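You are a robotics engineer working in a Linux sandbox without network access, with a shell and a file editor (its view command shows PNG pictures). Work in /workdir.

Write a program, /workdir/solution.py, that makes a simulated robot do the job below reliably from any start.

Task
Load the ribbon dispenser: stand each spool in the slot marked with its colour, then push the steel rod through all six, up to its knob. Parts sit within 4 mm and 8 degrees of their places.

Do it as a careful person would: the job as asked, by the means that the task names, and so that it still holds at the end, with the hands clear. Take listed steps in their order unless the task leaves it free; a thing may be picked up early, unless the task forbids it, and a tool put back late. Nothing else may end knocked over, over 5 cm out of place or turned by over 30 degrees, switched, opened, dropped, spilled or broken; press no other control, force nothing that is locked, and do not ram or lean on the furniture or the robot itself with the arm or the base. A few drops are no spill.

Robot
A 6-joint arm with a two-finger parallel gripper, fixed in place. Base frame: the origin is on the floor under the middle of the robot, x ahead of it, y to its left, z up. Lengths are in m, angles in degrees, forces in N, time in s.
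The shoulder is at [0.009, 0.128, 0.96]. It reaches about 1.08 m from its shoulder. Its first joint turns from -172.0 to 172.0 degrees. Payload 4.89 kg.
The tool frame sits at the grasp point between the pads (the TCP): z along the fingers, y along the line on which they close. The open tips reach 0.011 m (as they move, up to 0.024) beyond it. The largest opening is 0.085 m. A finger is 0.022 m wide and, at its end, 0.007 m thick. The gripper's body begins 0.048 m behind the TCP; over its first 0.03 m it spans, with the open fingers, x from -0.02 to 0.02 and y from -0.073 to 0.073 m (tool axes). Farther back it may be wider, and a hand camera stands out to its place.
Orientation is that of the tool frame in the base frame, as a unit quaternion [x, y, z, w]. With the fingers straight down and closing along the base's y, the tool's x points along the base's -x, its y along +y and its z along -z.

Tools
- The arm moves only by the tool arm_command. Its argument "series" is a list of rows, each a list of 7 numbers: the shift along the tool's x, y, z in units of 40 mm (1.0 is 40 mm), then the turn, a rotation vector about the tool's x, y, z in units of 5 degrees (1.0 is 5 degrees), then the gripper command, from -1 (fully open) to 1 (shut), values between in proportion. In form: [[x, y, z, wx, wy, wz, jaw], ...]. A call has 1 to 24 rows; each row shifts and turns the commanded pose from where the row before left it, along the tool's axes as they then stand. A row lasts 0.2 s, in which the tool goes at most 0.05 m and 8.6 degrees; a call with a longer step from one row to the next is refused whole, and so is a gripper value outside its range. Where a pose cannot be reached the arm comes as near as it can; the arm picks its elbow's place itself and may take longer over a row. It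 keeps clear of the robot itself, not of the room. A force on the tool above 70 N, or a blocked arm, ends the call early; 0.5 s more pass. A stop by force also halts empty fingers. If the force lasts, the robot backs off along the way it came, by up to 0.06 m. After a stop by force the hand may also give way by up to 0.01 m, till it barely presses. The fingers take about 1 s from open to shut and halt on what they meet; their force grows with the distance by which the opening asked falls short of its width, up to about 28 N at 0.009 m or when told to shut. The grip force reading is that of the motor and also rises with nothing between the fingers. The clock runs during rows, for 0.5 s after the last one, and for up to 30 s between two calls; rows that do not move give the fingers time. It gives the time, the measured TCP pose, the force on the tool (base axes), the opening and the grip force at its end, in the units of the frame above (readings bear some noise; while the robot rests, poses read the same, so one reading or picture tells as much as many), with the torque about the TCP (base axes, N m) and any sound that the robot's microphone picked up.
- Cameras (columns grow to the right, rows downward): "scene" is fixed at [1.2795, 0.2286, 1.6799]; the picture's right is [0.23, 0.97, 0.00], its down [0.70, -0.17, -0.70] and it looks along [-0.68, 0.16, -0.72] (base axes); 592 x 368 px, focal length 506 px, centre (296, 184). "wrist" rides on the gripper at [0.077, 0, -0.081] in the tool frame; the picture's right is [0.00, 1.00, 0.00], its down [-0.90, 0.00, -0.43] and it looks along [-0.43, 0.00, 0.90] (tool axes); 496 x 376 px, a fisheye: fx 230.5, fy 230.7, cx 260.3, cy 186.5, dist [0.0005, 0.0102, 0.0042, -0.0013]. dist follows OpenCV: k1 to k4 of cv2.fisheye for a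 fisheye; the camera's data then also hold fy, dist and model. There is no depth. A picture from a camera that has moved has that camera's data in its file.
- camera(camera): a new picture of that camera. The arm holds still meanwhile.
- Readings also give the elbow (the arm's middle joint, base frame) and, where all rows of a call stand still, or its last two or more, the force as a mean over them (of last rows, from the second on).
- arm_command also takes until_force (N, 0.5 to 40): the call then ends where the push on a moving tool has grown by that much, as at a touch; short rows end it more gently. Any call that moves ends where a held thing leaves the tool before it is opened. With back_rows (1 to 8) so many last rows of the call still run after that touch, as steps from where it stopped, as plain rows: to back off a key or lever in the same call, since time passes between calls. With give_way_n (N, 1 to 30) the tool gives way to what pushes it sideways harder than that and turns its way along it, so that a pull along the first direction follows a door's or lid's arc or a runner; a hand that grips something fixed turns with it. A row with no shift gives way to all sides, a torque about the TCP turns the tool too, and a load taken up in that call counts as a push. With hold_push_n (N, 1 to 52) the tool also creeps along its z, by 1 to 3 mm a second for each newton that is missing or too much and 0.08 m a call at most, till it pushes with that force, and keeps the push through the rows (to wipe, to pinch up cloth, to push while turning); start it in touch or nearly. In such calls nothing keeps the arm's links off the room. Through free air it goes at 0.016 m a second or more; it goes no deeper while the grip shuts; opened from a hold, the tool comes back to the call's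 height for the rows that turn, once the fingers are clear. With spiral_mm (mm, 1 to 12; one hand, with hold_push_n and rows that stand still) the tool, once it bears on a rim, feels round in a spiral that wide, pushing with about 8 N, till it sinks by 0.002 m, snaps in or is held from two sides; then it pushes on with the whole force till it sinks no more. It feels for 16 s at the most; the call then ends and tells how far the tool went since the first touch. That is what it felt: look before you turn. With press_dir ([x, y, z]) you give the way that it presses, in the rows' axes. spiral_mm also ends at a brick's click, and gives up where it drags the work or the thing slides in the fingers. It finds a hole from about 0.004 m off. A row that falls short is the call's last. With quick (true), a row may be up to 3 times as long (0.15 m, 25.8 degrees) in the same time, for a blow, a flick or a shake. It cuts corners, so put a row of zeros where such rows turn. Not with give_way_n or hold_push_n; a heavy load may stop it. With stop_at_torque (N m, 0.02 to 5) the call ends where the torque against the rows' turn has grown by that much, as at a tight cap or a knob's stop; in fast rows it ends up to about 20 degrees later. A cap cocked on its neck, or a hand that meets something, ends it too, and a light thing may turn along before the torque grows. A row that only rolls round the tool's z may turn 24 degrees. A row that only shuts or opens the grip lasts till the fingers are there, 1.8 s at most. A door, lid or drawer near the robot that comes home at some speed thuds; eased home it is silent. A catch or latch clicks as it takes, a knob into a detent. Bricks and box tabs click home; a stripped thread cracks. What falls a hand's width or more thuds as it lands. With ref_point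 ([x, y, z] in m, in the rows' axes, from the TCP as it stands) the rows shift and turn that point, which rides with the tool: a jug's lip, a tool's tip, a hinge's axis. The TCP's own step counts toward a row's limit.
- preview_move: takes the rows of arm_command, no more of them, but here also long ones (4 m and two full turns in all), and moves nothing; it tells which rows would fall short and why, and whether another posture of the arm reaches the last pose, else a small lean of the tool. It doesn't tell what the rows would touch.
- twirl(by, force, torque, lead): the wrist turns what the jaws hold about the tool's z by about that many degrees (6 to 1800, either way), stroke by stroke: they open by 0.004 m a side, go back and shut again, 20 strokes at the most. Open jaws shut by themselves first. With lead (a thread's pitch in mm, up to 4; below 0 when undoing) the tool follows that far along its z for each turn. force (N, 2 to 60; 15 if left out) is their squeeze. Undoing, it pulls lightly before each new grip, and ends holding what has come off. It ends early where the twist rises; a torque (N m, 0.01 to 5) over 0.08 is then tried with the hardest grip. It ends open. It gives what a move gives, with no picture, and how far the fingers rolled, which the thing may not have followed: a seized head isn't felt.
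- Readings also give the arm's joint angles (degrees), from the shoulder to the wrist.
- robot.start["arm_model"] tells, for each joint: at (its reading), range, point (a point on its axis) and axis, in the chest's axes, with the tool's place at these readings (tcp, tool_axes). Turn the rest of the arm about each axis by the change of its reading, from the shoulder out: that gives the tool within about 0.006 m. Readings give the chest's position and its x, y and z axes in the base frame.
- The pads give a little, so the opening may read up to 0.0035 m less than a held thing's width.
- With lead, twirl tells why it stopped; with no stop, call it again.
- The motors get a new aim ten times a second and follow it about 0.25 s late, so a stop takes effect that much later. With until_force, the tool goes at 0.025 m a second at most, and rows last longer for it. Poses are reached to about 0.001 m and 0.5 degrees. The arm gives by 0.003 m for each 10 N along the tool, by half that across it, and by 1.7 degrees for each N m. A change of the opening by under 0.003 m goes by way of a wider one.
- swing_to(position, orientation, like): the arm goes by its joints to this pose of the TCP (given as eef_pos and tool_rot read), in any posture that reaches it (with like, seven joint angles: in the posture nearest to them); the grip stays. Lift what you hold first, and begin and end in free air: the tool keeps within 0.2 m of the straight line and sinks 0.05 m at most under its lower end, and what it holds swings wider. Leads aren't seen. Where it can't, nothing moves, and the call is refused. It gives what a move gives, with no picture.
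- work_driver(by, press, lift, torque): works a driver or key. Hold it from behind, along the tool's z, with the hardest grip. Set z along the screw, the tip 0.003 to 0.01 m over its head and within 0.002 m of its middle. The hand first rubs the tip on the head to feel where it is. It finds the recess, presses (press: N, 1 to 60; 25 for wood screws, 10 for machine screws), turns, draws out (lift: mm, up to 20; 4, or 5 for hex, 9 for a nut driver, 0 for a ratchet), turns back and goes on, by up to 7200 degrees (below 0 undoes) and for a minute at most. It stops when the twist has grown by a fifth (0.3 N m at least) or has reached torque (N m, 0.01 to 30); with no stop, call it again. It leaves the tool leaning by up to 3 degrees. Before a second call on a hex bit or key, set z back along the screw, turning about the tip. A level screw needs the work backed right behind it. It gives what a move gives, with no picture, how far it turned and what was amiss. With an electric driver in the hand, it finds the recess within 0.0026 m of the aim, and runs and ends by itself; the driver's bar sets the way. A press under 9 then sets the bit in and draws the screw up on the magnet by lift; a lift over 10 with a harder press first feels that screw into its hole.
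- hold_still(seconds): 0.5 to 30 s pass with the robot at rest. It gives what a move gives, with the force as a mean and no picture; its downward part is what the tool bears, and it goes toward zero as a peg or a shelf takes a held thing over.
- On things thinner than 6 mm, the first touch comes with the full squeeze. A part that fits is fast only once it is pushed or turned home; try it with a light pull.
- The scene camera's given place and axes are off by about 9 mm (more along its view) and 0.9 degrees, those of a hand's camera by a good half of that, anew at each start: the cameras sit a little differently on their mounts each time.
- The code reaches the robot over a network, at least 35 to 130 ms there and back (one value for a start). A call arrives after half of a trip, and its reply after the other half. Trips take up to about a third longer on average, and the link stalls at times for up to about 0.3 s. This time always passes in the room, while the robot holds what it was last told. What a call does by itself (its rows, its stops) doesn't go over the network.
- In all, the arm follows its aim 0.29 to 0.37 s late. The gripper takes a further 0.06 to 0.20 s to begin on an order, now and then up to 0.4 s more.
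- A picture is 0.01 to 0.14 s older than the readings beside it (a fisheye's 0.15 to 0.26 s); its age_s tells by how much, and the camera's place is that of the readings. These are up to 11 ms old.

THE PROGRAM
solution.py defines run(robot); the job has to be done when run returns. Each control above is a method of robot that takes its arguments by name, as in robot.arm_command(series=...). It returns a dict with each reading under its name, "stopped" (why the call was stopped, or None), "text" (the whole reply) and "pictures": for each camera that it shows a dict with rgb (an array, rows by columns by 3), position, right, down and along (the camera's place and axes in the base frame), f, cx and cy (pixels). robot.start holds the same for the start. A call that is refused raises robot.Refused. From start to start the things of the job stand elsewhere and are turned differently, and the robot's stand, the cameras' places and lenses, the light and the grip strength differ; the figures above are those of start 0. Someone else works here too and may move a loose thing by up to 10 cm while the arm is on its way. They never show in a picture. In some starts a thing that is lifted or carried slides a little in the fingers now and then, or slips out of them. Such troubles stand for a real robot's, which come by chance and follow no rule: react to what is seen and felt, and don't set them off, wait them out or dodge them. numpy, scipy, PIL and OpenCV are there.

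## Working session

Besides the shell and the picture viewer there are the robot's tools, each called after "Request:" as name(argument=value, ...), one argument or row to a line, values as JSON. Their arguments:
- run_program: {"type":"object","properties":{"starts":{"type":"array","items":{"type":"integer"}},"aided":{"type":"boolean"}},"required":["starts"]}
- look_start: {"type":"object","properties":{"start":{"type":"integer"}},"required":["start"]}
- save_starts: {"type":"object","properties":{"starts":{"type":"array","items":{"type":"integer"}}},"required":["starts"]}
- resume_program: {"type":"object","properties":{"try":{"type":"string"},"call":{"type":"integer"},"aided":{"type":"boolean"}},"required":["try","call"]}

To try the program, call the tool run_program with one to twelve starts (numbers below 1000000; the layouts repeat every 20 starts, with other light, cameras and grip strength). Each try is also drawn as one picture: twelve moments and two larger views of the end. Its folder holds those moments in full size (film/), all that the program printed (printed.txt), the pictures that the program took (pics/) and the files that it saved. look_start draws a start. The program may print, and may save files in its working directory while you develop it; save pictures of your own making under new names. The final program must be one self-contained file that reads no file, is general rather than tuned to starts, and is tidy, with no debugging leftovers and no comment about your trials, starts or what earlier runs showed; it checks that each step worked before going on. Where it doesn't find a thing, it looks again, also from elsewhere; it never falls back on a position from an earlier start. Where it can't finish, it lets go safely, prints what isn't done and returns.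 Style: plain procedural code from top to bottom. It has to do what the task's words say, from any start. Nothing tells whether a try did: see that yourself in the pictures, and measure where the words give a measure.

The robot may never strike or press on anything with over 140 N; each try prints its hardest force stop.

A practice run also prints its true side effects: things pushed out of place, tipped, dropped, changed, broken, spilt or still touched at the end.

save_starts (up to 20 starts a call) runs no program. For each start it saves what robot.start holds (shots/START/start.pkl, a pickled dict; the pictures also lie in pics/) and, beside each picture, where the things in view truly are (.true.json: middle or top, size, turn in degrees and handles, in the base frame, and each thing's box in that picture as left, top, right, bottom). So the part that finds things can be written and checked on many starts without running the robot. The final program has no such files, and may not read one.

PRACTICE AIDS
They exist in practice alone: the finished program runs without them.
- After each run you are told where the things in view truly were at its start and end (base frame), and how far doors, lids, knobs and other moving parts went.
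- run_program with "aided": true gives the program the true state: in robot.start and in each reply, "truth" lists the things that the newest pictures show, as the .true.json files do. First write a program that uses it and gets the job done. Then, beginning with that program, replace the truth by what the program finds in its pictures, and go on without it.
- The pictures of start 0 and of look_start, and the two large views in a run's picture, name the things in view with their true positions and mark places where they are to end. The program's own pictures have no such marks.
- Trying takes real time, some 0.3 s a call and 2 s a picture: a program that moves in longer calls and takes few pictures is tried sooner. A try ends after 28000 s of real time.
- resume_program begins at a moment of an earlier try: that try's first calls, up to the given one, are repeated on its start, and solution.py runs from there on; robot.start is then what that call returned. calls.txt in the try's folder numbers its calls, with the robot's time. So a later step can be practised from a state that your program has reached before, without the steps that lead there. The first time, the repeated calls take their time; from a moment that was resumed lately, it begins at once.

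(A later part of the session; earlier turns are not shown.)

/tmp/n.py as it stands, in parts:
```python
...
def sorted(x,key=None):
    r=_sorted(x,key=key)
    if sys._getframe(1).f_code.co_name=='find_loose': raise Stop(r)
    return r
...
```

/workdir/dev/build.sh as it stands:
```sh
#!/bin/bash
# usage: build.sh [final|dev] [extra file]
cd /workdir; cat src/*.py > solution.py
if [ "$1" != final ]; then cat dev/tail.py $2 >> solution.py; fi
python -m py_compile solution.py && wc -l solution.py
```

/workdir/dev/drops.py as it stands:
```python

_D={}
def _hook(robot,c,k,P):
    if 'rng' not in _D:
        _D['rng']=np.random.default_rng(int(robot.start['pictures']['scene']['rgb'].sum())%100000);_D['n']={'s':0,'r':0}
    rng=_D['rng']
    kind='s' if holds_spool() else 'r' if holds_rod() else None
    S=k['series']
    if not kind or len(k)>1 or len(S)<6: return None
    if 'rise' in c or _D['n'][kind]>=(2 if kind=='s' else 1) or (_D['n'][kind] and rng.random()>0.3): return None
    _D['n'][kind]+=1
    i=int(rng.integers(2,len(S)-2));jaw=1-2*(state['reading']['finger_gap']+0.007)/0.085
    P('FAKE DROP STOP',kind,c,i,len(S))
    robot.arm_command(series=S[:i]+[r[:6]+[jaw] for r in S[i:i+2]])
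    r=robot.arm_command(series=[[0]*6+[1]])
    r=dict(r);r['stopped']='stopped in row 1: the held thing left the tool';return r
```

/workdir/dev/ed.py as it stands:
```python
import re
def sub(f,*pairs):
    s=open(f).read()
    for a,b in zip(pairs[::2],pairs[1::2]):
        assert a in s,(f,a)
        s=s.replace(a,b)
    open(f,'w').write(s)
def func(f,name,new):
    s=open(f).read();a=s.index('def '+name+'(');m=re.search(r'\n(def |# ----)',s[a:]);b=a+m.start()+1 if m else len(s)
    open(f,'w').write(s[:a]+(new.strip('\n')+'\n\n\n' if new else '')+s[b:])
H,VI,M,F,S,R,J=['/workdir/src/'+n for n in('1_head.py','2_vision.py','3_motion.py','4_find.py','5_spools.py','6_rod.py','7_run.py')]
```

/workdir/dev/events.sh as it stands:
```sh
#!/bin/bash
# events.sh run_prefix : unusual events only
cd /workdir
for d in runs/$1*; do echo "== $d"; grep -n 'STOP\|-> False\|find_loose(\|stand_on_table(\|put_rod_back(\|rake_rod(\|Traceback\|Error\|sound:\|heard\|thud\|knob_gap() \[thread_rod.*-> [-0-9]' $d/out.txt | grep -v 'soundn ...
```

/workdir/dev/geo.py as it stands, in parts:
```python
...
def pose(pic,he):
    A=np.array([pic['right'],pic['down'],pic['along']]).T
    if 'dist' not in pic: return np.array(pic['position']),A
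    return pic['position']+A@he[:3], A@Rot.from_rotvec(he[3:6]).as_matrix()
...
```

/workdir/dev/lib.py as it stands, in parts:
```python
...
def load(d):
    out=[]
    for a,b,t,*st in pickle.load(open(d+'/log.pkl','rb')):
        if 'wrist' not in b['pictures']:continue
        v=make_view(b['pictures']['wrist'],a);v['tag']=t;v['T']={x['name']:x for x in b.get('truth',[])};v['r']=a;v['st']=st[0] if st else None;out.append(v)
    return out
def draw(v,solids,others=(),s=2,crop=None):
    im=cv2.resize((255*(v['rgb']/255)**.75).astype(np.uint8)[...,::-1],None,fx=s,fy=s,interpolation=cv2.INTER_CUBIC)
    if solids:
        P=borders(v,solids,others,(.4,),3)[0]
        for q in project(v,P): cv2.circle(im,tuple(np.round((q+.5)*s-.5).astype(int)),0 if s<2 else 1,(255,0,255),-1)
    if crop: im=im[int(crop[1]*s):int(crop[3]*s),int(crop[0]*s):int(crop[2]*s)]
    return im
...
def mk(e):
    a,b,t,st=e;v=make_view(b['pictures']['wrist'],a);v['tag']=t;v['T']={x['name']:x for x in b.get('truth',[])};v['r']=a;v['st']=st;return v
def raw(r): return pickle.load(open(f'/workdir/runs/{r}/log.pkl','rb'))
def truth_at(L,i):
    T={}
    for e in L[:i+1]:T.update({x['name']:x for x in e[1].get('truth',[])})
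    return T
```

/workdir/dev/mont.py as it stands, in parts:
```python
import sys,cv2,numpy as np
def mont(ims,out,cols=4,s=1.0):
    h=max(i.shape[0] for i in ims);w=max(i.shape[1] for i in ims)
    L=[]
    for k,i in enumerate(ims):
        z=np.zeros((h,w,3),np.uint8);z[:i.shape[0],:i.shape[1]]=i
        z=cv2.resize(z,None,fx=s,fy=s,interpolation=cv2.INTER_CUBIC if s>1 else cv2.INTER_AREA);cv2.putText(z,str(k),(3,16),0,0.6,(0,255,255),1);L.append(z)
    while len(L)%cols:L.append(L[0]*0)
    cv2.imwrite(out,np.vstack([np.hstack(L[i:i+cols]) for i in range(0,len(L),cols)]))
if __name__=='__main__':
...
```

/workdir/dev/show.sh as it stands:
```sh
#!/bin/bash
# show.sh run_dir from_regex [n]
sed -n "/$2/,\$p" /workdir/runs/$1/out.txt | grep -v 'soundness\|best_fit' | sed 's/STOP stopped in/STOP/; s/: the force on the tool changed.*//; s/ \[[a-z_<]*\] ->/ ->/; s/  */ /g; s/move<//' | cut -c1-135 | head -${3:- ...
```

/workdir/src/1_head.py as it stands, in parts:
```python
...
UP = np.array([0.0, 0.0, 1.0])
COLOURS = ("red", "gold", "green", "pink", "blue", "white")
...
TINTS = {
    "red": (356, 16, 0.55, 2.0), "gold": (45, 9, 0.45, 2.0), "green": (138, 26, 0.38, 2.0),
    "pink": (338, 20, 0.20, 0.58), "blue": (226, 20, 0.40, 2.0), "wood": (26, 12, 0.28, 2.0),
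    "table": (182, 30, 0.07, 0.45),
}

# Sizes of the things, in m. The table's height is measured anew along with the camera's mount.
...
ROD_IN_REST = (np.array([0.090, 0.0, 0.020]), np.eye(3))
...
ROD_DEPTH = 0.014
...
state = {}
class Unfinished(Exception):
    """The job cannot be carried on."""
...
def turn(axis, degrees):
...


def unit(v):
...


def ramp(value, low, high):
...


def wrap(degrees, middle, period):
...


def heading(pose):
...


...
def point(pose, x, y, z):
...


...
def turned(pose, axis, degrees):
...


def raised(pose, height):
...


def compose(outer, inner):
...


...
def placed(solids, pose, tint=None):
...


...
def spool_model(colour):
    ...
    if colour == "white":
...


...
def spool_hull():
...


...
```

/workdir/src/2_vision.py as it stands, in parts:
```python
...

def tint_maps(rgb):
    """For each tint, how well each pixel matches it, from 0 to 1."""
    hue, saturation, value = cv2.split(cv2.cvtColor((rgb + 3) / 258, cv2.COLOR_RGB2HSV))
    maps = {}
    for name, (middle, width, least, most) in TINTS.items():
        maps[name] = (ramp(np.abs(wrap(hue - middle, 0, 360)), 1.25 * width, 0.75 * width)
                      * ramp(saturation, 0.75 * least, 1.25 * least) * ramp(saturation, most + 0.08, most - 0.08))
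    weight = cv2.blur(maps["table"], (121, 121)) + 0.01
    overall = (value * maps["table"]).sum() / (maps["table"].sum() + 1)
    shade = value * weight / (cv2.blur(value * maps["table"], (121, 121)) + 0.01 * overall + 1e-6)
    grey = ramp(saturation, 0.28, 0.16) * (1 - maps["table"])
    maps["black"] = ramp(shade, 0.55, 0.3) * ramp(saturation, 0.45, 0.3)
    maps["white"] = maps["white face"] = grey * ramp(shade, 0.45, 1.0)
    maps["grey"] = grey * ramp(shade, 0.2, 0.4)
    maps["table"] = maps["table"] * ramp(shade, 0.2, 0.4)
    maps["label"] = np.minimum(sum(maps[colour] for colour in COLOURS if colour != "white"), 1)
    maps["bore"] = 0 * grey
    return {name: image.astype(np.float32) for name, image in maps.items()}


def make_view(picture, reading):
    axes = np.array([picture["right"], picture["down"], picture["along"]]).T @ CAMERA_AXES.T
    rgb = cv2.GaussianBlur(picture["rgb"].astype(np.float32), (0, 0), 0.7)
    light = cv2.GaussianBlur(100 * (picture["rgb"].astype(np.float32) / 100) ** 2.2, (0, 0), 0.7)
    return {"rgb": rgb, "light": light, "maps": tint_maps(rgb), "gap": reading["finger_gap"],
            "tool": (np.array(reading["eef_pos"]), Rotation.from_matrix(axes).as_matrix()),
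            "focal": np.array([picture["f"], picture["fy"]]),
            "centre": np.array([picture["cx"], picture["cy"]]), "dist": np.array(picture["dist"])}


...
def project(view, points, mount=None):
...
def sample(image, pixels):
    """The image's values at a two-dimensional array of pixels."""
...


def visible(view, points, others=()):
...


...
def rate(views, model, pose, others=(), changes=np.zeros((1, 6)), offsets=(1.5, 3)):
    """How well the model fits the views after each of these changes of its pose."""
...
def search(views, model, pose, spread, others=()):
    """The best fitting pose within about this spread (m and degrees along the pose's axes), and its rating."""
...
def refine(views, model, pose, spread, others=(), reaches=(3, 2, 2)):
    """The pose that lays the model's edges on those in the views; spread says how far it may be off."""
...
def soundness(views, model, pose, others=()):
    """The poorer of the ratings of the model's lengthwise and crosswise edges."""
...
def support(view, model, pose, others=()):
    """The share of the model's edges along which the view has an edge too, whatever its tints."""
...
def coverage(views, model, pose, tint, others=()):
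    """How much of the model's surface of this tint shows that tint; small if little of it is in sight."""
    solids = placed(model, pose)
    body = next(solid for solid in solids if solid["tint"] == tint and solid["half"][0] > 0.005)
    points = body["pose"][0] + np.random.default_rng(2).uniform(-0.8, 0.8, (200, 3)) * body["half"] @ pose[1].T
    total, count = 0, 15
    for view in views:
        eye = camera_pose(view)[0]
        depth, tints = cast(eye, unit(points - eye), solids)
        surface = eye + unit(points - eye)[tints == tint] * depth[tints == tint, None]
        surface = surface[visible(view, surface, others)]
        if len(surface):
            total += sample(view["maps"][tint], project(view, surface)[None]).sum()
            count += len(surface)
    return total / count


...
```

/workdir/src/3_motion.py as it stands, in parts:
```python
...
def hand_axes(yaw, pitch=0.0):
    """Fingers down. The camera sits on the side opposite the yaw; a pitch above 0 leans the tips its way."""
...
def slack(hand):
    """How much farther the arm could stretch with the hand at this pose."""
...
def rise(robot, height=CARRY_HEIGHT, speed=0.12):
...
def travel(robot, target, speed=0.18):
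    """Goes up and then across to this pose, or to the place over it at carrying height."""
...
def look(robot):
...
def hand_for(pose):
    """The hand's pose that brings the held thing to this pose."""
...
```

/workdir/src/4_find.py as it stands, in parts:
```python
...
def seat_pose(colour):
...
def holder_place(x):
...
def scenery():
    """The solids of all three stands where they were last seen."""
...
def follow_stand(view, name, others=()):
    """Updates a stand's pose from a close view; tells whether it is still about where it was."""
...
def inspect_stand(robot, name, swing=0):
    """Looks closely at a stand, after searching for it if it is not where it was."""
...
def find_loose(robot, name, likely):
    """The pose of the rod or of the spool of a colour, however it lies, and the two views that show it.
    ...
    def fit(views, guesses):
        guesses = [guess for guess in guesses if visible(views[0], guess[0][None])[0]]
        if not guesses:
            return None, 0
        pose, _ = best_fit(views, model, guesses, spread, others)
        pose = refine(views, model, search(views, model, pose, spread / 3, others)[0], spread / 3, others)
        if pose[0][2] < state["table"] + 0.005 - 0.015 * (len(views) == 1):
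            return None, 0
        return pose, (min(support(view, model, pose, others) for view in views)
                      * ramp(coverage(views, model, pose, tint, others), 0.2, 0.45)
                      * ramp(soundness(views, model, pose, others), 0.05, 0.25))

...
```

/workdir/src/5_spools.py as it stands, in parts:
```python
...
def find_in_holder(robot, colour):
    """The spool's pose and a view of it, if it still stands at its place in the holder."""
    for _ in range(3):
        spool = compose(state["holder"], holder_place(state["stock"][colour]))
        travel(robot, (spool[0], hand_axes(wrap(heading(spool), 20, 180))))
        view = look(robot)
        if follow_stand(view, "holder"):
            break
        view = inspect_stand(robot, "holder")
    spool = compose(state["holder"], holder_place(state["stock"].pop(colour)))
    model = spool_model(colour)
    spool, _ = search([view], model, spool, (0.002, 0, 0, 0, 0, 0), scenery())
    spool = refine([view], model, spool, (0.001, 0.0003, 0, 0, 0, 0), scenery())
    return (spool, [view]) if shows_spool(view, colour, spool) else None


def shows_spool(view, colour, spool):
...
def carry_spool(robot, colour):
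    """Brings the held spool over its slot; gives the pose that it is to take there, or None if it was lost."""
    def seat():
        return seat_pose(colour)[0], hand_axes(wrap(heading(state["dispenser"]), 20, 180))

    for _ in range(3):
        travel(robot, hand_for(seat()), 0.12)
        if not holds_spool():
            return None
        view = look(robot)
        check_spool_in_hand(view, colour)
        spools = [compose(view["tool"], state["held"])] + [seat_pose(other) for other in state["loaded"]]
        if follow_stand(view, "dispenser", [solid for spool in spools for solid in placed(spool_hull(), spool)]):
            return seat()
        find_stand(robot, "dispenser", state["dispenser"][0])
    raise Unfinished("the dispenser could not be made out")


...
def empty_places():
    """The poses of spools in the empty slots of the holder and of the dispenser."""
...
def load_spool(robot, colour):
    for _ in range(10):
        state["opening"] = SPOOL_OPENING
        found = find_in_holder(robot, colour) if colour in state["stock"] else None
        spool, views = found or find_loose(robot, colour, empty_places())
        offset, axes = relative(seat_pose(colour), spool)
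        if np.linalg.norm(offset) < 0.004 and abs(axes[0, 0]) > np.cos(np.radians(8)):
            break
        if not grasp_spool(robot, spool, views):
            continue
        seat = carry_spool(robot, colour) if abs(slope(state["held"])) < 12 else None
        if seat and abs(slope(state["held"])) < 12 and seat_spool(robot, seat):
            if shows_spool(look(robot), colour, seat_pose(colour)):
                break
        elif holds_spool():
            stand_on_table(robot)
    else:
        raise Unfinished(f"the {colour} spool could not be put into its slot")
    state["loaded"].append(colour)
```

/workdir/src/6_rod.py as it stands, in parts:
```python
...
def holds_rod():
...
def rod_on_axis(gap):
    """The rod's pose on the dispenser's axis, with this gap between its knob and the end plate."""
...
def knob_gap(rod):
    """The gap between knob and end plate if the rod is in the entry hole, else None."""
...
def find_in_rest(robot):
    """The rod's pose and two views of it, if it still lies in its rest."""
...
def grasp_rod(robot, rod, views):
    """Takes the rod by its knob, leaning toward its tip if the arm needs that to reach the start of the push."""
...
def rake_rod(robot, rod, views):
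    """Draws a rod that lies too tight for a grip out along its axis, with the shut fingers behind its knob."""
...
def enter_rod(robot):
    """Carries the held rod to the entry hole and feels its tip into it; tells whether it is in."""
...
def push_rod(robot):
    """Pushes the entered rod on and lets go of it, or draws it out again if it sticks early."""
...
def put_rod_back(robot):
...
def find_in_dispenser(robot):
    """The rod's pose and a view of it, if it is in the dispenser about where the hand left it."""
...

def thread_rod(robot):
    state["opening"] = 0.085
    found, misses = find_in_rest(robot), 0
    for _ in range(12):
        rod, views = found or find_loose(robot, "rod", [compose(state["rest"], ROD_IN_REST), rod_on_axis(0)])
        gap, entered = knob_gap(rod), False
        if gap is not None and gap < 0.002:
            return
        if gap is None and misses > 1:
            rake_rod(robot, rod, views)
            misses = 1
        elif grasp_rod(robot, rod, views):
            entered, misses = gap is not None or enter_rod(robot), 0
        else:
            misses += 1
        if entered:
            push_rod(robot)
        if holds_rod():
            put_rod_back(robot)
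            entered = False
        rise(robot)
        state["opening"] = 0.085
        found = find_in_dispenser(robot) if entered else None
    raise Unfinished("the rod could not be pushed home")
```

```bash
cd /workdir; f(){ grep "FAKE\|find_loose(\|TRUE $2\|shows_spool($2\| grip(\|held thing\|stand_on_table(\|seat_spool(\|PIC.*\(overv\|loose\|look<load\)" runs/018_start$1/out.txt | sed 's/ \[[a-z_<]*\] ->/ ->/; s/  */ /g; s/ tool .*//; s/look<//;s/look_at<//' | cut -c1-70; }; f 27 white | tail -n +5 | tr '\n' ';'; echo; echo; f 33 gold | tail -22 | tr '\n' ';'; echo; echo;  f 23 'zz' | grep -v PIC | tr '\n' ';'; echo; echo; f 29 'zz' | grep -v PIC | tr '\n' ';'
```

```text
 grip() -> True 0.0s <[ 0. -0. 8.6] -0.2 0.0>;FAKE DROP STOP s move<travel<carry_spool 5 11;t63.6 move<travel<carry_spool n11 [364.3 594.1 819.9] err[ 6.1 -2.2 -0;PIC 11 overviews; TRUE white spool [0.437, 0.591, 0.715] -176.0 180;PIC 12 find_loose;PIC 13 find_loose;PIC 14 find_loose;PIC 15 find_loose;PIC 16 overviews;PIC 17 find_loose;PIC 18 find_loose;PIC 19 overviews;PIC 20 find_loose;PIC 21 find_loose;PIC 22 find_loose;PIC 23 find_loose;PIC 24 overviews;PIC 25 overviews;PIC 26 find_loose;PIC 27 find_loose;PIC 28 find_loose;PIC 29 find_loose;PIC 30 find_loose;PIC 31 find_loose;PIC 32 overviews;

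PIC 12 find_loose;PIC 13 find_loose; find_loose(white) -> (<[543.9 505.8 732.4] 13.0 0.6>, ({}, {})) 30.2s; grip() -> True 0.0s <[0.5 0. 8.6] 0.2 0.2>; seat_spool() -> True 0.0s ;PIC 15 load_spool<do_job; grip() -> True 0.0s <[0.1 0. 8.8] 0.2 0.0>; seat_spool() -> True 0.0s ;PIC 18 load_spool<do_job; shows_spool(gold) -> True 0.0s ; grip() -> True 0.0s <[0.4 0. 8.9] 0.0 -0.1>; TRUE gold spool [0.366, 0.464, 0.81] -64.0 90; seat_spool() -> True 0.0s ;PIC 21 load_spool<do_job; TRUE gold spool [0.368, 0.464, 0.746] -62.0 90; shows_spool(gold) -> False 0.0s ;PIC 22 overviews;PIC 23 overviews;PIC 24 overviews;PIC 25 overviews;PIC 26 overviews;PIC 27 overviews;

 grip() -> True 0.0s <[ 0.1 -0. 8.9] 0.2 0.1>;FAKE DROP STOP s move<travel<carry_spool 7 11;t67.0 move<travel<carry_spool n11 [610.5 617.1 820. ] err[-0.4 0.6 -0.; find_loose(white) -> (<[610.2 616.1 746.3] 7.2 -0.1>, ({}, {})) 30.9s; grip() -> True 0.0s <[0.1 0. 8.6] 0.1 0.0>;FAKE DROP STOP s move<travel<carry_spool 2 15;t128.8 move<travel<carry_spool n15 [619. 534.1 819.6] err[137.1 -66.2 ; find_loose(red) -> (<[675. 512.7 733.8] -6.6 -89.8>, ({}, {})) 11.1s ; grip() -> True 0.0s <[ 5.6 0. 11. ] 0.0 37.9>; stand_on_table() -> None 0.4s ; find_loose(red) -> (<[548.9 480.4 732.8] 135.5 0.5>, ({}, {})) 14.6s ; grip() -> True 0.0s <[-0.8 0. 10.8] 0.0 -0.1>; seat_spool() -> True 0.0s ; grip() -> True 0.0s <[0.4 0. 9.9] -0.2 -0.0>; seat_spool() -> True 0.0s ; grip() -> True 0.0s <[0.5 0. 8.8] -0.1 0.0>; seat_spool() -> True 0.0s ; grip() -> True 0.0s <[-0.5 0. 9.2] 0.0 0.0>; seat_spool() -> True 0.0s ; grip() -> True 0.0s <[-0.8 -0. 10.4] 0.1 -0.1>; seat_spool() -> True 0.0s ; grip() -> True 0.0s <[ 0. -0. 13.7] -179.8 23.8>;FAKE DROP STOP r move<travel<look_at 4 11;t390.5 move<travel<look_at n11 [638.3 576.5 821.8] err[-19.1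 -9. 1.4] ; find_loose(rod) -> (<[603.5 559.7 716.2] 7.1 2.4>, ({}, {})) 26.0s ; grip() -> False 0.0s <[ 0. 0. 18.2] 180.0 24.0>; find_loose(rod) -> (<[603.5 559.8 715.4] 7.0 2.5>, ({}, {})) 27.3s ; grip() -> False 0.0s <[ 0. 0. 19.] 180.0 24.0>; find_loose(rod) -> (<[603.5 559.6 716.1] 7.0 2.4>, ({}, {})) 25.8s ; find_loose(rod) -> (<[638.7 568.9 715.6] 7.5 2.6>, ({}, {})) 27.2s ; grip() -> False 0.0s <[ 0. 0. 18.8] 180.0 24.0>; find_loose(rod) -> (<[638.7 568.9 715.4] 7.5 2.1>, ({}, {})) 26.3s ; find_loose(rod) -> (<[671. 574.1 715.8] 7.4 2.6>, ({}, {})) 27.1s ; grip() -> False 0.0s <[ 0. 0. 18.6] 180.0 24.0>; find_loose(rod) -> (<[671.1 574. 716.3] 7.4 2.5>, ({}, {})) 26.2s ; find_loose(rod) -> (<[706.9 579.9 716.2] 8.1 2.3>, ({}, {})) 26.8s ; grip() -> True 0.0s <[ 1.2 0. 19.2] -179.7 24.0>; grip() -> True 0.0s <[ 1.2 -0. 14. ] -179.8 0.1>;

 grip() -> True 0.0s <[-0.2 -0. 8.7] 0.2 -0.1>;FAKE DROP STOP s move<travel<carry_spool 4 14;t69.0 move<travel<carry_spool n14 [493.1 568.4 818.5] err[83.8 22.7 -1; find_loose(white) -> (<[527.9 577.2 731.9] -2.3 -0.1>, ({}, {})) 30.7; grip() -> True 0.0s <[-0.3 0. 8. ] -0.1 0.1>; seat_spool() -> True 0.0s ; grip() -> True 0.0s <[-0.2 0. 7.8] 0.1 0.0>;t156.9 move<travel<carry_spool n21 [412.2 563.1 821.1] err[132.9 19.7 ; find_loose(red) -> (<[524.5 562.2 723. ] 11.5 -72.1>, ({}, {})) 55.7s; grip() -> True 0.0s <[-4.4 0. 11.9] -0.2 -38.2>; stand_on_table() -> None 0.5s ; find_loose(red) -> (<[556.9 476. 732.6] 90.6 0.4>, ({}, {})) 12.4s ; grip() -> True 0.0s <[ 0.3 -0. 8.4] 0.0 0.1>;FAKE DROP STOP s move<travel<carry_spool 3 17;t343.1 move<travel<carry_spool n17 [456.1 501. 820.9] err[176.3 -42.4 ; find_loose(red) -> (<[470.4 467.4 728.1] -101.0 -56.2>, ({}, {})) 12.; grip() -> True 0.0s <[0.6 0. 9.9] 0.0 37.8>; stand_on_table()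 -> None 0.4s ; find_loose(red) -> (<[649. 495. 731.9] 135.5 -0.1>, ({}, {})) 16.3s ; grip() -> True 0.0s <[ 0.6 -0. 9.6] 0.1 -0.0>; seat_spool() -> True 0.0s ; grip() -> True 0.0s <[-0.1 0. 8.6] -0.2 0.1>; seat_spool() -> True 0.0s ; grip() -> True 0.0s <[ 0.9 -0. 8.9] 0.0 -0.1>; seat_spool() -> True 0.0s ; grip() -> True 0.0s <[ 0.6 -0. 8.2] -0.2 0.1>; seat_spool() -> True 0.0s ; grip() -> True 0.0s <[0. 0. 8.9] 0.1 0.0>; seat_spool() -> True 0.0s ; grip() -> True 0.0s <[ 0.7 0. 14.1] 180.0 -0.2>;FAKE DROP STOP r move<travel<look_at 4 9;t611.2 move<travel<look_at n9 [505.4 544.8 820.5] err[ 0.4 -2.5 0.2] F; find_loose(rod) -> (<[529.9 494.5 714.9] 73.6 2.6>, ({}, {})) 59.8s ; grip() -> True 0.0s <[ 0.6 0. 15.4] 179.8 -0.1>;
```

```bash
cd /workdir && cat > /tmp/d.py <<'E'
exec(open('/workdir/dev/lib.py').read())
ims=[]
L=raw('018_start33')
for i in(19,21,22):
    v=mk(L[i]);state.update(v['st']);p=seat_pose('gold') if i>19 else compose(state['holder'],holder_place(state['stock']['gold']))
    c=project(v,p[0]).astype(int);hsv=cv2.cvtColor((v['rgb']+3)/258,cv2.COLOR_RGB2HSV)
    q=project(v,point(p,0,0,.0255)).astype(int)
    print(i,hsv[q[1],q[0]],v['rgb'][q[1],q[0]],coverage([v],spool_model('gold'),p,'gold'))
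    ims.append(draw(v,[],s=1))
L=raw('018_start27');im2=[]
p=(np.array([.437,.591,.715]),turn('y',90));m=spool_model('white')
for i in range(11,33):
    v=mk(L[i]);state.update(v['st']);q=refine([v],m,p,(.001,.001,.001,0,1,1),scenery())
    print(i,v['tag'][-9:],project(v,p[0]).round(),f"{support(v,m,q,scenery()):.2f} {coverage([v],m,q,'white',scenery()):.2f} {soundness([v],m,q,scenery()):.2f}")
    if i in(11,12,13):im2.append(draw(v,placed(m,q),scenery(),s=1))
cv2.imwrite('/tmp/a.png',np.vstack([np.hstack(ims),np.hstack(im2)]))
E
OMP_NUM_THREADS=1 python /tmp/d.py
```

```text
19 [37.59  0.75  0.62] [156.78 112.17  37.33] 0.25271407
21 [36.64  0.78  0.45] [114.24  78.44  22.3 ] 0.16428499
22 [36.37  0.79  0.46] [115.72  78.84  22.06] 0.37686822
11 overviews [215. 184.] 0.92 0.09 0.00
12 ind_loose [197. -26.] 0.00 0.00 0.00
13 ind_loose [141. 246.] 0.51 0.40 0.58
14 ind_loose [424. 186.] 0.85 0.45 0.58
15 ind_loose [197. -39.] 0.00 0.00 0.00
16 overviews [259. 127.] 0.92 0.00 0.00
17 ind_loose [165. 295.] 0.00 0.00 0.00
18 ind_loose [417. 238.] 0.65 0.17 0.16
19 overviews [168. 103.] 0.83 0.13 0.65
20 ind_loose [181.  31.] 0.87 0.00 0.65
21 ind_loose [180. 248.] 0.57 0.00 0.00
22 ind_loose [436. 138.] 0.88 0.46 0.61
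23 ind_loose [134.  11.] 0.94 0.31 0.51
24 overviews [219. 251.] 0.78 0.28 0.59
25 overviews [268.  60.] 0.91 0.17 0.00
26 ind_loose [229. -76.] 0.00 0.00 0.00
27 ind_loose [109. 243.] 0.62 0.35 0.58
28 ind_loose [376.  69.] 0.94 0.30 0.73
29 ind_loose [129.  95.] 0.88 0.32 0.53
30 ind_loose [417. 142.] 0.89 0.38 0.65
31 ind_loose [161.  13.] 0.94 0.28 0.42
32 overviews [203.  87.] 0.90 0.06 0.00
```

View /tmp/a.png

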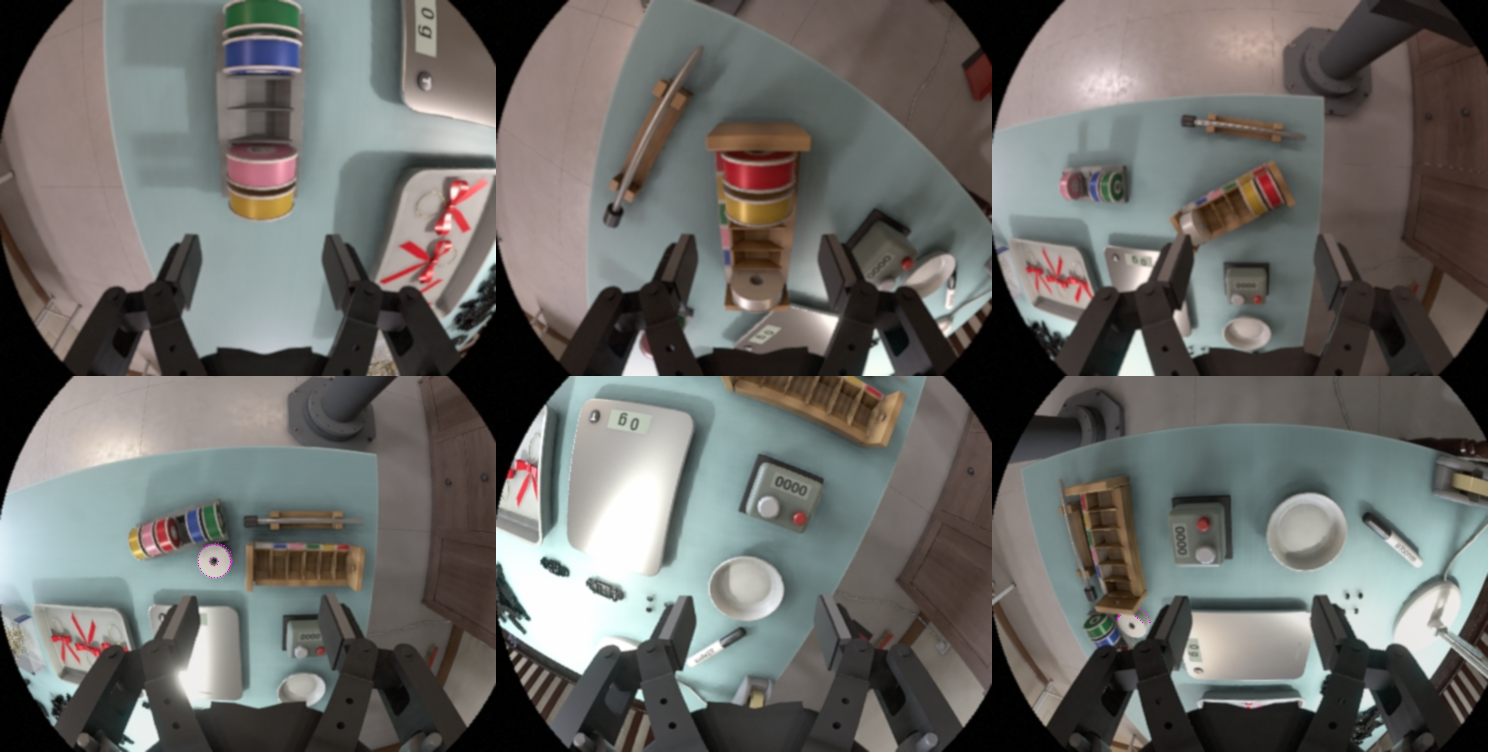

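```bash
cd /workdir && cat > /tmp/col.py <<'E'
exec(open('/workdir/dev/lib.py').read())
import os
seen=set();out={}
for r in sorted(os.listdir('runs'))[::-1]:
    s=r.split('start')[1]
    if s in seen or r[:3] in('005','015'):continue
    seen.add(s);L=raw(r);rows=[]
    for i,e in enumerate(L):
        if not any(k in e[2] for k in('inspect_stand','look<load_spool','find_in_holder')):continue
        v=mk(e);state.update(v['st']);tb=np.median(v['rgb'][v['maps']['table']>.5]/v['rgb'][v['maps']['table']>.5].mean(1,keepdims=True),0)
        sc=scenery()
        for c in COLOURS:
            if c in state['loaded']:p=seat_pose(c)
            elif c in state.get('stock',{}):p=compose(state['holder'],holder_place(state['stock'][c]))
            else:continue
            P=np.array([point(p,x,.0256*np.sin(a),.0256*np.cos(a)) for x in(-.003,0,.003) for a in np.linspace(-.8,.8,9)]);P=P[visible(v,P,sc)]
            if len(P)>15:rows.append((c,np.median(sample(v['rgb'],project(v,P)[None])[0],0),tb))
        P=np.array([point(state['dispenser'],x,y,.0561) for x in(-.085,.085) for y in np.linspace(-.025,.025,9)]);P=P[visible(v,P,sc)]
        if len(P)>5:rows.append(('wood',np.median(sample(v['rgb'],project(v,P)[None])[0],0),tb))
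    out[s]=rows
pickle.dump(out,open('/tmp/col.pkl','wb'))
E
OMP_NUM_THREADS=1 python /tmp/col.py; cat > /tmp/col2.py <<'E'
exec(open('/workdir/dev/lib.py').read())
out=pickle.load(open('/tmp/col.pkl','rb'))
def hsv(x):return cv2.cvtColor(((np.array(x)+3)/258).astype(np.float32)[None],cv2.COLOR_RGB2HSV)[0]
T=np.array([np.mean([r[2] for r in rows],0) for rows in out.values()]);ref=T.mean(0);print(len(T),ref*100,T.std(0)*100,np.mean([np.std([r[2] for r in rows],0) for rows in out.values()],0)*100)
print('table',np.percentile(hsv(T*120)[:,:2],[0,50,100],0).T)
for c,mid in zip(COLOURS+('wood',),(356,45,138,338,226,30,26)):
    for k in(0,1):
        X=hsv([r[1]*(ref/r[2])**k for rows in out.values() for r in rows if r[0]==c])
        print(c,k,np.percentile(wrap(X[:,0],mid,360),[1,10,50,90,99]).round(),np.percentile(X[:,1],[1,10,50,90,99]))
E
python /tmp/col2.py
```

```text
29 [ 87.04 106.21 106.81] [1.75 0.97 2.06] [0.67 0.13 0.66]
table [[163.43 181.62 190.53]
 [  0.12   0.19   0.23]]
red 0 [355. 356. 358. 359. 362.] [0.58 0.74 0.82 0.87 0.89]
red 1 [355. 356. 357. 359. 361.] [0.58 0.74 0.81 0.87 0.89]
gold 0 [38. 39. 41. 44. 46.] [0.59 0.65 0.72 0.79 0.81]
gold 1 [38. 39. 41. 43. 45.] [0.59 0.66 0.72 0.78 0.81]
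green 0 [116. 129. 135. 140. 144.] [0.21 0.45 0.59 0.64 0.69]
green 1 [118. 130. 135. 138. 142.] [0.21 0.45 0.59 0.64 0.69]
pink 0 [333. 339. 345. 350. 354.] [0.29 0.37 0.43 0.47 0.48]
pink 1 [338. 342. 346. 349. 354.] [0.31 0.37 0.43 0.46 0.48]
blue 0 [224. 226. 229. 232. 238.] [0.21 0.53 0.64 0.68 0.7 ]
blue 1 [224. 227. 229. 232. 236.] [0.22 0.52 0.64 0.67 0.69]
white 0 [-109.   20.   30.   40.   59.] [0.03 0.05 0.14 0.2  0.24]
white 1 [-89.  23.  30.  41.  55.] [0.01 0.08 0.13 0.17 0.2 ]
wood 0 [20. 24. 28. 30. 32.] [0.22 0.38 0.51 0.57 0.59]
wood 1 [21. 25. 28. 30. 33.] [0.22 0.38 0.52 0.56 0.58]
```

```bash
cd /workdir && cat > /tmp/e.py <<'E'
exec(open('/workdir/dev/ed.py').read())
sub(H,'''    "red": (356, 16, 0.55, 2.0), "gold": (45, 9, 0.45, 2.0), "green": (138, 26, 0.38, 2.0),
    "pink": (338, 20, 0.20, 0.58), "blue": (226, 20, 0.40, 2.0), "wood": (26, 12, 0.28, 2.0),
    "table": (182, 30, 0.07, 0.45),
}
''','''    "red": (357, 16, 0.55, 2.0), "gold": (44.5, 10, 0.45, 2.0), "green": (135, 26, 0.38, 2.0),
    "pink": (342, 20, 0.20, 0.58), "blue": (228, 20, 0.40, 2.0), "wood": (25.5, 11, 0.28, 2.0),
    "table": (182, 30, 0.07, 0.45),
}
TABLE_RGB = np.array([0.87, 1.06, 1.07], np.float32)
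''')
sub(VI,'def tint_maps(','''def balanced(rgb):
    """The picture without its colour cast, as told by the table top."""
    shares = (rgb + 1) / (rgb.mean(-1, keepdims=True) + 1)
    table = (np.linalg.norm(shares - TABLE_RGB, axis=-1) < 0.11) & (rgb.mean(-1) > 50)
    return rgb * TABLE_RGB / np.median(shares[table], axis=0) if table.mean() > 0.05 else rgb


def tint_maps(''','ramp(saturation, 0.28, 0.16)','ramp(saturation, 0.30, 0.18)',
'rgb = cv2.GaussianBlur(picture["rgb"].astype(np.float32), (0, 0), 0.7)','rgb = balanced(cv2.GaussianBlur(picture["rgb"].astype(np.float32), (0, 0), 0.7))',
'''        surface = eye + unit(points - eye)[tints == tint] * depth[tints == tint, None]
''','''        tinted = np.char.startswith(tints, tint)
        surface = eye + unit(points - eye)[tinted] * depth[tinted, None]
''')
sub(F,'ramp(soundness(views, model, pose, others), 0.05, 0.25)','ramp(rate(views, model, pose, others)[0], 0.05, 0.25)')
E
python /tmp/e.py; cat > /tmp/sh.py <<'E'
exec(open('/workdir/dev/lib.py').read())
import os
seen=set();rows=[]
for r in sorted(os.listdir('runs'))[::-1]:
    s=r.split('start')[1]
    if s in seen or r[:3] in('005','015'):continue
    seen.add(s)
    if int(s)%2!=int(sys.argv[1]):continue
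    L=raw(r)
    for i,e in enumerate(L):
        kind='final' if 'inspect_stand' in e[2] and len(e[3]['loaded'])==6 and 'look<load' in L[i-1][2] else 'seat' if 'look<load_spool' in e[2] else 'holder' if 'look<find_in_holder' in e[2] else None
        if not kind:continue
        v=mk(e);state.update(v['st']);T=truth_at(L,i)
        if kind!='seat':follow_stand(v,'holder' if kind=='holder' else 'dispenser')
        order=[c for c in sorted(state['labels'],key=lambda l:l!='white') if c not in state['loaded']]
        if kind=='holder':
            if order[0] not in state['stock']:continue
            x=state['stock'].pop(order[0]);tests=[(order[0],compose(state['holder'],holder_place(x)))]
            tests+=[(c,p) for c in('white',order[0]) for p in empty_places()[:6-len(state['stock'])] if .01<np.linalg.norm(p[0]-tests[0][1][0])<.03]
        else: tests=[(c,seat_pose(c)) for c in (COLOURS if kind=='final' else order[:2])]+([('white',seat_pose(order[1]))] if len(order)>1 else [])
        for c,p in tests:
            m=spool_model(c);o=[q for q in scenery() if np.linalg.norm(q['pose'][0]-p[0])>.005]
            q=refine([v],m,search([v],m,p,(.002,0,0,0,0,0),o)[0],(.001,.0003,0,0,1,1),o)
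            rows.append((kind,c,np.linalg.norm(p[0]-T[c+' spool']['centre'])<.006,coverage([v],m,q,c,o),soundness([v],m,q,o),support(v,m,q,o),np.linalg.norm(q[0]-p[0])*1e3))
pickle.dump(rows,open(f'/tmp/sh{sys.argv[1]}.pkl','wb'))
E
export OMP_NUM_THREADS=1; python /tmp/sh.py 0 & python /tmp/sh.py 1; wait; cat > /tmp/sh2.py <<'E'
exec(open('/workdir/dev/lib.py').read())
rows=sum((pickle.load(open(f'/tmp/sh{k}.pkl','rb')) for k in(0,1)),[])
for kind in('holder','seat','final'):
    for c in COLOURS:
        a=np.array([r[3:] for r in rows if r[:3]==(kind,c,True)]);b=np.array([r[3:] for r in rows if r[:3]==(kind,c,False)])
        print(kind,c,len(a),'min',a.min(0)[:3],'med',np.median(a,0)[:3],f'off{a[:,3].max():.1f}','| absent',len(b),b.max(0)[:3] if len(b) else '')
E
python /tmp/sh2.py
```

```text
holder red 28 min [0.67 0.46 0.8 ] med [0.77 0.49 0.85] off1.1 | absent 28 [0.16 0.22 0.51]
holder gold 28 min [0.42 0.5  0.72] med [0.47 0.56 0.79] off2.6 | absent 0 
holder green 27 min [0.58 0.37 0.77] med [0.7  0.46 0.84] off1.0 | absent 0 
holder pink 27 min [0.82 0.45 0.69] med [0.88 0.49 0.78] off0.9 | absent 54 [0.58 0.19 0.55]
holder blue 27 min [0.65 0.39 0.8 ] med [0.74 0.47 0.86] off1.3 | absent 54 [0.53 0.25 0.55]
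holder white 29 min [0.47 0.14 0.75] med [0.54 0.22 0.8 ] off1.0 | absent 136 [0.35 0.24 0.55]
seat red 28 min [0.78 0.38 0.73] med [0.81 0.46 0.77] off2.1 | absent 27 [0.01 0.16 0.59]
seat gold 28 min [0.42 0.38 0.73] med [0.48 0.46 0.78] off1.8 | absent 28 [0.   0.24 0.49]
seat green 27 min [0.36 0.36 0.72] med [0.42 0.47 0.82] off1.5 | absent 28 [0.   0.22 0.51]
seat pink 27 min [0.51 0.45 0.69] med [0.66 0.53 0.77] off1.5 | absent 27 [0.   0.27 0.54]
seat blue 27 min [0.4  0.39 0.75] med [0.45 0.49 0.8 ] off1.7 | absent 27 [0.   0.25 0.56]
seat white 27 min [0.31 0.28 0.67] med [0.45 0.43 0.78] off2.0 | absent 137 [0.14 0.29 0.65]
final red 27 min [0.6  0.41 0.68] med [0.76 0.53 0.8 ] off2.0 | absent 0 
final gold 27 min [0.71 0.43 0.53] med [0.88 0.57 0.72] off2.8 | absent 0 
final green 27 min [0.82 0.36 0.7 ] med [0.89 0.6  0.82] off1.3 | absent 0 
final pink 27 min [0.93 0.47 0.64] med [0.93 0.61 0.78] off1.2 | absent 0 
final blue 27 min [0.76 0.44 0.72] med [0.83 0.49 0.79] off1.7 | absent 0 
final white 27 min [0.55 0.33 0.72] med [0.72 0.5  0.87] off1.8 | absent 0 
```

```bash
cd /workdir && ls runs/014_start3/film | head -20; cat > /tmp/d.py <<'E'
exec(open('/workdir/dev/lib.py').read())
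for r in('014_start3','013_start4','013_start11'):
    L=raw(r);state.update(L[20][3])
    for lean in(0,12,24,30,36):
        state['held']=ROD_DEPTH*UP,turn('y',lean)@hand_axes(0)
        print(r,lean,np.array([slack(raised(hand_for(turned(rod_on_axis(.183),'x',roll)),h))*1e3 for h in(0,.07) for roll in(0,20,40,55)]).round())
E
python /tmp/d.py
```

```text
00_0s.png
01_35s.png
02_56s.png
03_76s.png
04_97s.png
05_116s.png
06_130s.png
07_160s.png
08_190s.png
09_231s.png
10_275s.png
11_315s.png
014_start3 0 [-78. -33.  -1.  10. -84. -37.  -0.  15.]
014_start3 12 [-34.   9.  36.  39. -38.   7.  39.  48.]
014_start3 24 [ 3. 41. 62. 60.  1. 42. 68. 71.]
014_start3 30 [17. 52. 71. 67. 18. 55. 78. 79.]
014_start3 36 [29. 61. 76. 71. 32. 65. 85. 85.]
013_start4 0 [ -3.  43.  75.  86. -10.  38.  75.  91.]
013_start4 12 [ 40.  84. 112. 115.  35.  82. 115. 124.]
013_start4 24 [ 76. 115. 137. 134.  75. 116. 144. 147.]
013_start4 30 [ 91. 127. 145. 141.  91. 130. 154. 155.]
013_start4 36 [102. 135. 150. 145. 105. 140. 160. 160.]
013_start11 0 [-28.  32.  75.  86. -35.  28.  77.  95.]
013_start11 12 [  8.  65. 102. 109.   3.  63. 107. 119.]
013_start11 24 [ 37.  88. 119. 122.  35.  89. 126. 135.]
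013_start11 30 [ 49.  96. 124. 125.  49.  98. 132. 139.]
013_start11 36 [ 58. 100. 124. 125.  60. 105. 134. 140.]
```

View /workdir/runs/014_start3/film.png

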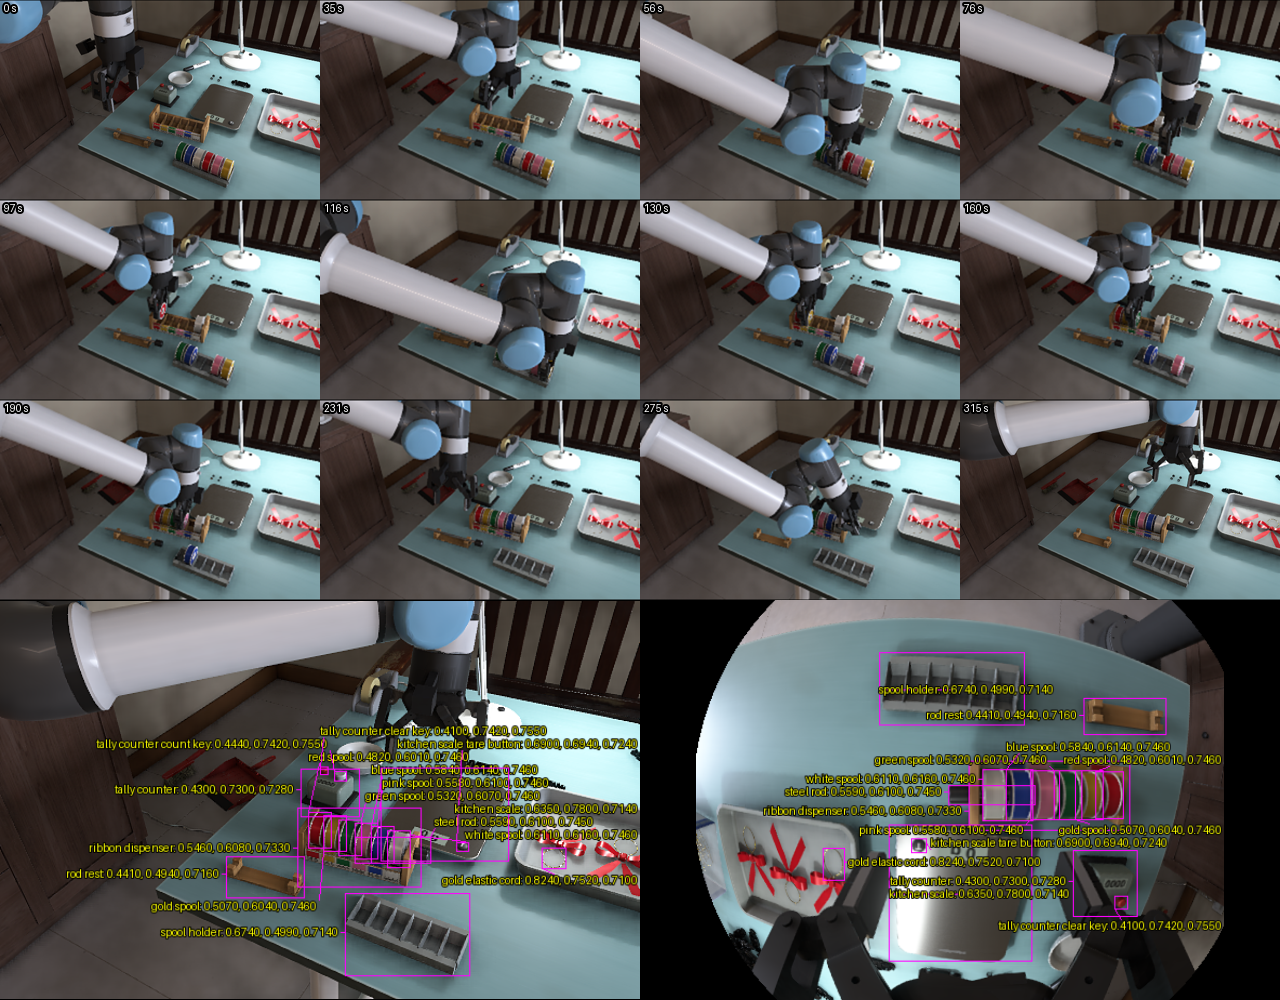

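```bash
cd /workdir && grep -n 'def balanced\|def support\|def shows_spool\|def spool_in_slot' src/*.py; cat > /tmp/e.py <<'E'
exec(open('/workdir/dev/ed.py').read())
func(S,'find_in_holder','''def spool_in_slot(view, colour, slot):
    """The exact pose of the spool of this colour, if the view shows it standing at about this pose."""
    model = spool_model(colour)
    others = [solid for solid in scenery() if np.linalg.norm(solid["pose"][0] - slot[0]) > 0.005]
    guesses = slot, search([view], model, slot, (0.0015, 0, 0, 0, 0, 0), others)[0]
    fits = [refine([view], model, guess, (0.001, 0.0003, 0, 0, 0, 0), others) for guess in guesses]
    share, spool = max(((support(view, model, fit, others), fit) for fit in fits), key=lambda entry: entry[0])
    return spool if share > 0.45 and coverage([view], model, spool, colour, others) > 0.22 else None


def find_in_holder(robot, colour):
    """The spool's pose and a view of it, if it still stands at its place in the holder."""
    for _ in range(3):
        spool = compose(state["holder"], holder_place(state["stock"][colour]))
        travel(robot, (spool[0], hand_axes(wrap(heading(spool), 20, 180))))
        view = look(robot)
        if follow_stand(view, "holder"):
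            break
        view = inspect_stand(robot, "holder")
    spool = spool_in_slot(view, colour, compose(state["holder"], holder_place(state["stock"].pop(colour))))
    return (spool, [view]) if spool else None''')
func(S,'shows_spool','''def follow_dispenser(view, spool):
    """Updates the dispenser's pose from its own edges, past the loaded spools and one more at this pose."""
    spools = [spool] + [seat_pose(colour) for colour in state["loaded"]]
    return follow_stand(view, "dispenser", [solid for pose in spools for solid in placed(spool_hull(), pose)])''')
sub(S,'''        spools = [compose(view["tool"], state["held"])] + [seat_pose(other) for other in state["loaded"]]
        if follow_stand(view, "dispenser", [solid for spool in spools for solid in placed(spool_hull(), spool)]):
''','''        if follow_dispenser(view, compose(view["tool"], state["held"])):
''','''            if shows_spool(look(robot), colour, seat_pose(colour)):
                break
''','''            view = look(robot)
            if not follow_dispenser(view, seat_pose(colour)):
                view = inspect_stand(robot, "dispenser")
            if spool_in_slot(view, colour, seat_pose(colour)):
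                break
''')
sub(J,'shows_spool(','spool_in_slot(')
sub('/workdir/dev/tail.py','shows_spool','spool_in_slot')
sub('/workdir/dev/events.sh',"-> False","-> False\\|spool_in_slot.*-> None")
func(R,'thread_rod','''def thread_rod(robot):
    """Takes the rod and pushes it in, with a new grip whenever need be, until its knob is seen at the end plate."""
    state["opening"] = 0.085
    found, misses, setbacks = find_in_rest(robot), 0, 0
    for _ in range(20):
        rod, views = found or find_loose(robot, "rod", [compose(state["rest"], ROD_IN_REST), rod_on_axis(0)])
        gap, entered = knob_gap(rod), False
        if gap is not None and gap < 0.002:
            return
        if gap is None and misses > 1:
            rake_rod(robot, rod, views)
            misses = 1
        elif grasp_rod(robot, rod, views):
            entered, misses = gap is not None or enter_rod(robot), 0
        else:
            misses += 1
        if entered:
            push_rod(robot)
        if holds_rod():
            put_rod_back(robot)
            entered, setbacks = False, setbacks + 1
        if setbacks > 3:
            break
        rise(robot)
        state["opening"] = 0.085
        found = find_in_dispenser(robot) if entered else None
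    raise Unfinished("the rod could not be pushed home")''')
E
python /tmp/e.py && dev/build.sh dev dev/drops.py; dev/show.sh 018_start36 'enter_rod() ' 40 | grep -v 'look_at\|PIC'| head -30
```

```text
src/2_vision.py:3:def balanced(rgb):
src/2_vision.py:197:def support(view, model, pose, others=()):
src/5_spools.py:23:def shows_spool(view, colour, spool):
1298 solution.py
 enter_rod() -> False 0.7s 
 find_loose(rod) -> (<[423.1 570.3 714.6] 28.4 1.6>, ({}, {})) 26.4s 
 knob_gap() -> None 0.0s 
 knob_gap() -> None 0.0s 
 choose_hand() -> (<[422.7 570.1 730.1] -151.6 -1.6>, <[423.1 570.3 714.6] 28.4 1.6>) 0.0s 
t415.4 travel<lower n9 [422.6 569.9 819.8] err[-0.1 -0.2 -0.3] F[-0.09, -0.17, 0.45] gap29.5 
t420.7 lower<grip n23 [422.8 570.7 729.4] err[ 0.1 0.6 -0.7] F[-0.01, 0.16, 0.15] gap29.5 
t422.0 set_opening<grip<grasp_rod n1 [422.8 570.7 729.5] err F[-0.16, 0.0, 0.0] gap19.5 
 grip() -> True 0.0s <[ 0.3 -0. 14.9] -179.9 -0.2>
 grasp_rod() -> True 0.0s 
t425.4 rise<enter_rod n13 [423.5 570.5 819.1] err[ 0.8 0.3 -1. ] F[0.02, 0.07, -0.75] gap19.5 
 TRUE steel rod [0.353, 0.618, 0.831] 71.0 106 tool [90.2 -0.5 12.4]
 follow_stand(dispenser) -> True 0.6s <[285.5 637.1 705.1] -15.5 0.0>
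 check_rod_in_hand() -> {} 0.7s <[ 0.3 -0. 14.9] -179.9 -0.2>
 choose_hand() -> (<[561. 560.8 761. ] 164.7 0.2>, <[560.7 561. 746.1] -15.5 0.0>) 0.0s 
t432.4 travel<lower n11 [560.9 561.6 819.7] err[-0.1 0.8 -0.4] F[-0.03, -0.04, -0.72] gap19.5 
t436.3 lower<enter_rod n16 [561.9 561.5 761.1] err[0.9 0.7 0.1] F[0.09, -0.01, -0.97] gap19.5 
t440.2 enter_rod<thread_rod n16 [539.9 567.5 760.8] err[ 0.1 0.8 -0.2] F[-0.24, 0.04, -0.9] gap19.5 
 enter_rod() -> True 0.7s 
t441.6 push_rod<thread_rod n3 [539.9 567.5 760.8] err[ 0.2 0.8 -0.2] F[0.09, 0.17, -0.71] gap19.5 
t447.1 push_rod<thread_rod n24 [446.8 592.7 761.5] err[ 64.1 -17.5 0.5] F[0.5, 0.3, -0.6] gap19.5 
t451.6 push_rod<thread_rod n19 [382.5 610.2 761.5] err[-0.2 0. 0.5] F[3.63, -0.95, -3.35] gap19.5 
t453.2 set_opening<push_rod<thread_rod n1 [382.6 610.2 761.5] err F[-0.29, -0.01, -0.22] gap29.8 
t455.3 push_rod<thread_rod n7 [384. 609.7 764.4] err[-1.5 0.3 0.3] F[0.37, -0.11, 0.14] gap29.8 
 push_rod() -> None 0.0s 
t457.6 rise<thread_rod n8 [384.3 609.2 821.2] err[-1.1 -0.2 1.1] F[-0.1, 0.1, 0.05] gap29.8 
 TRUE ribbon dispenser [0.282, 0.637, 0.733] -15.0 0 tool [ -7.7 96.9 103.9]
 TRUE red spool [0.221, 0.655, 0.746] -105.0 90 tool [ -5.5 160.5 91. ]
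 TRUE gold spool [0.246, 0.648, 0.746] -105.0 90 tool [ -5.4 134.6 91.1]
 TRUE green spool [0.27, 0.642, 0.746] -105.0 90 tool [ -6. 109.8 90.9]
```

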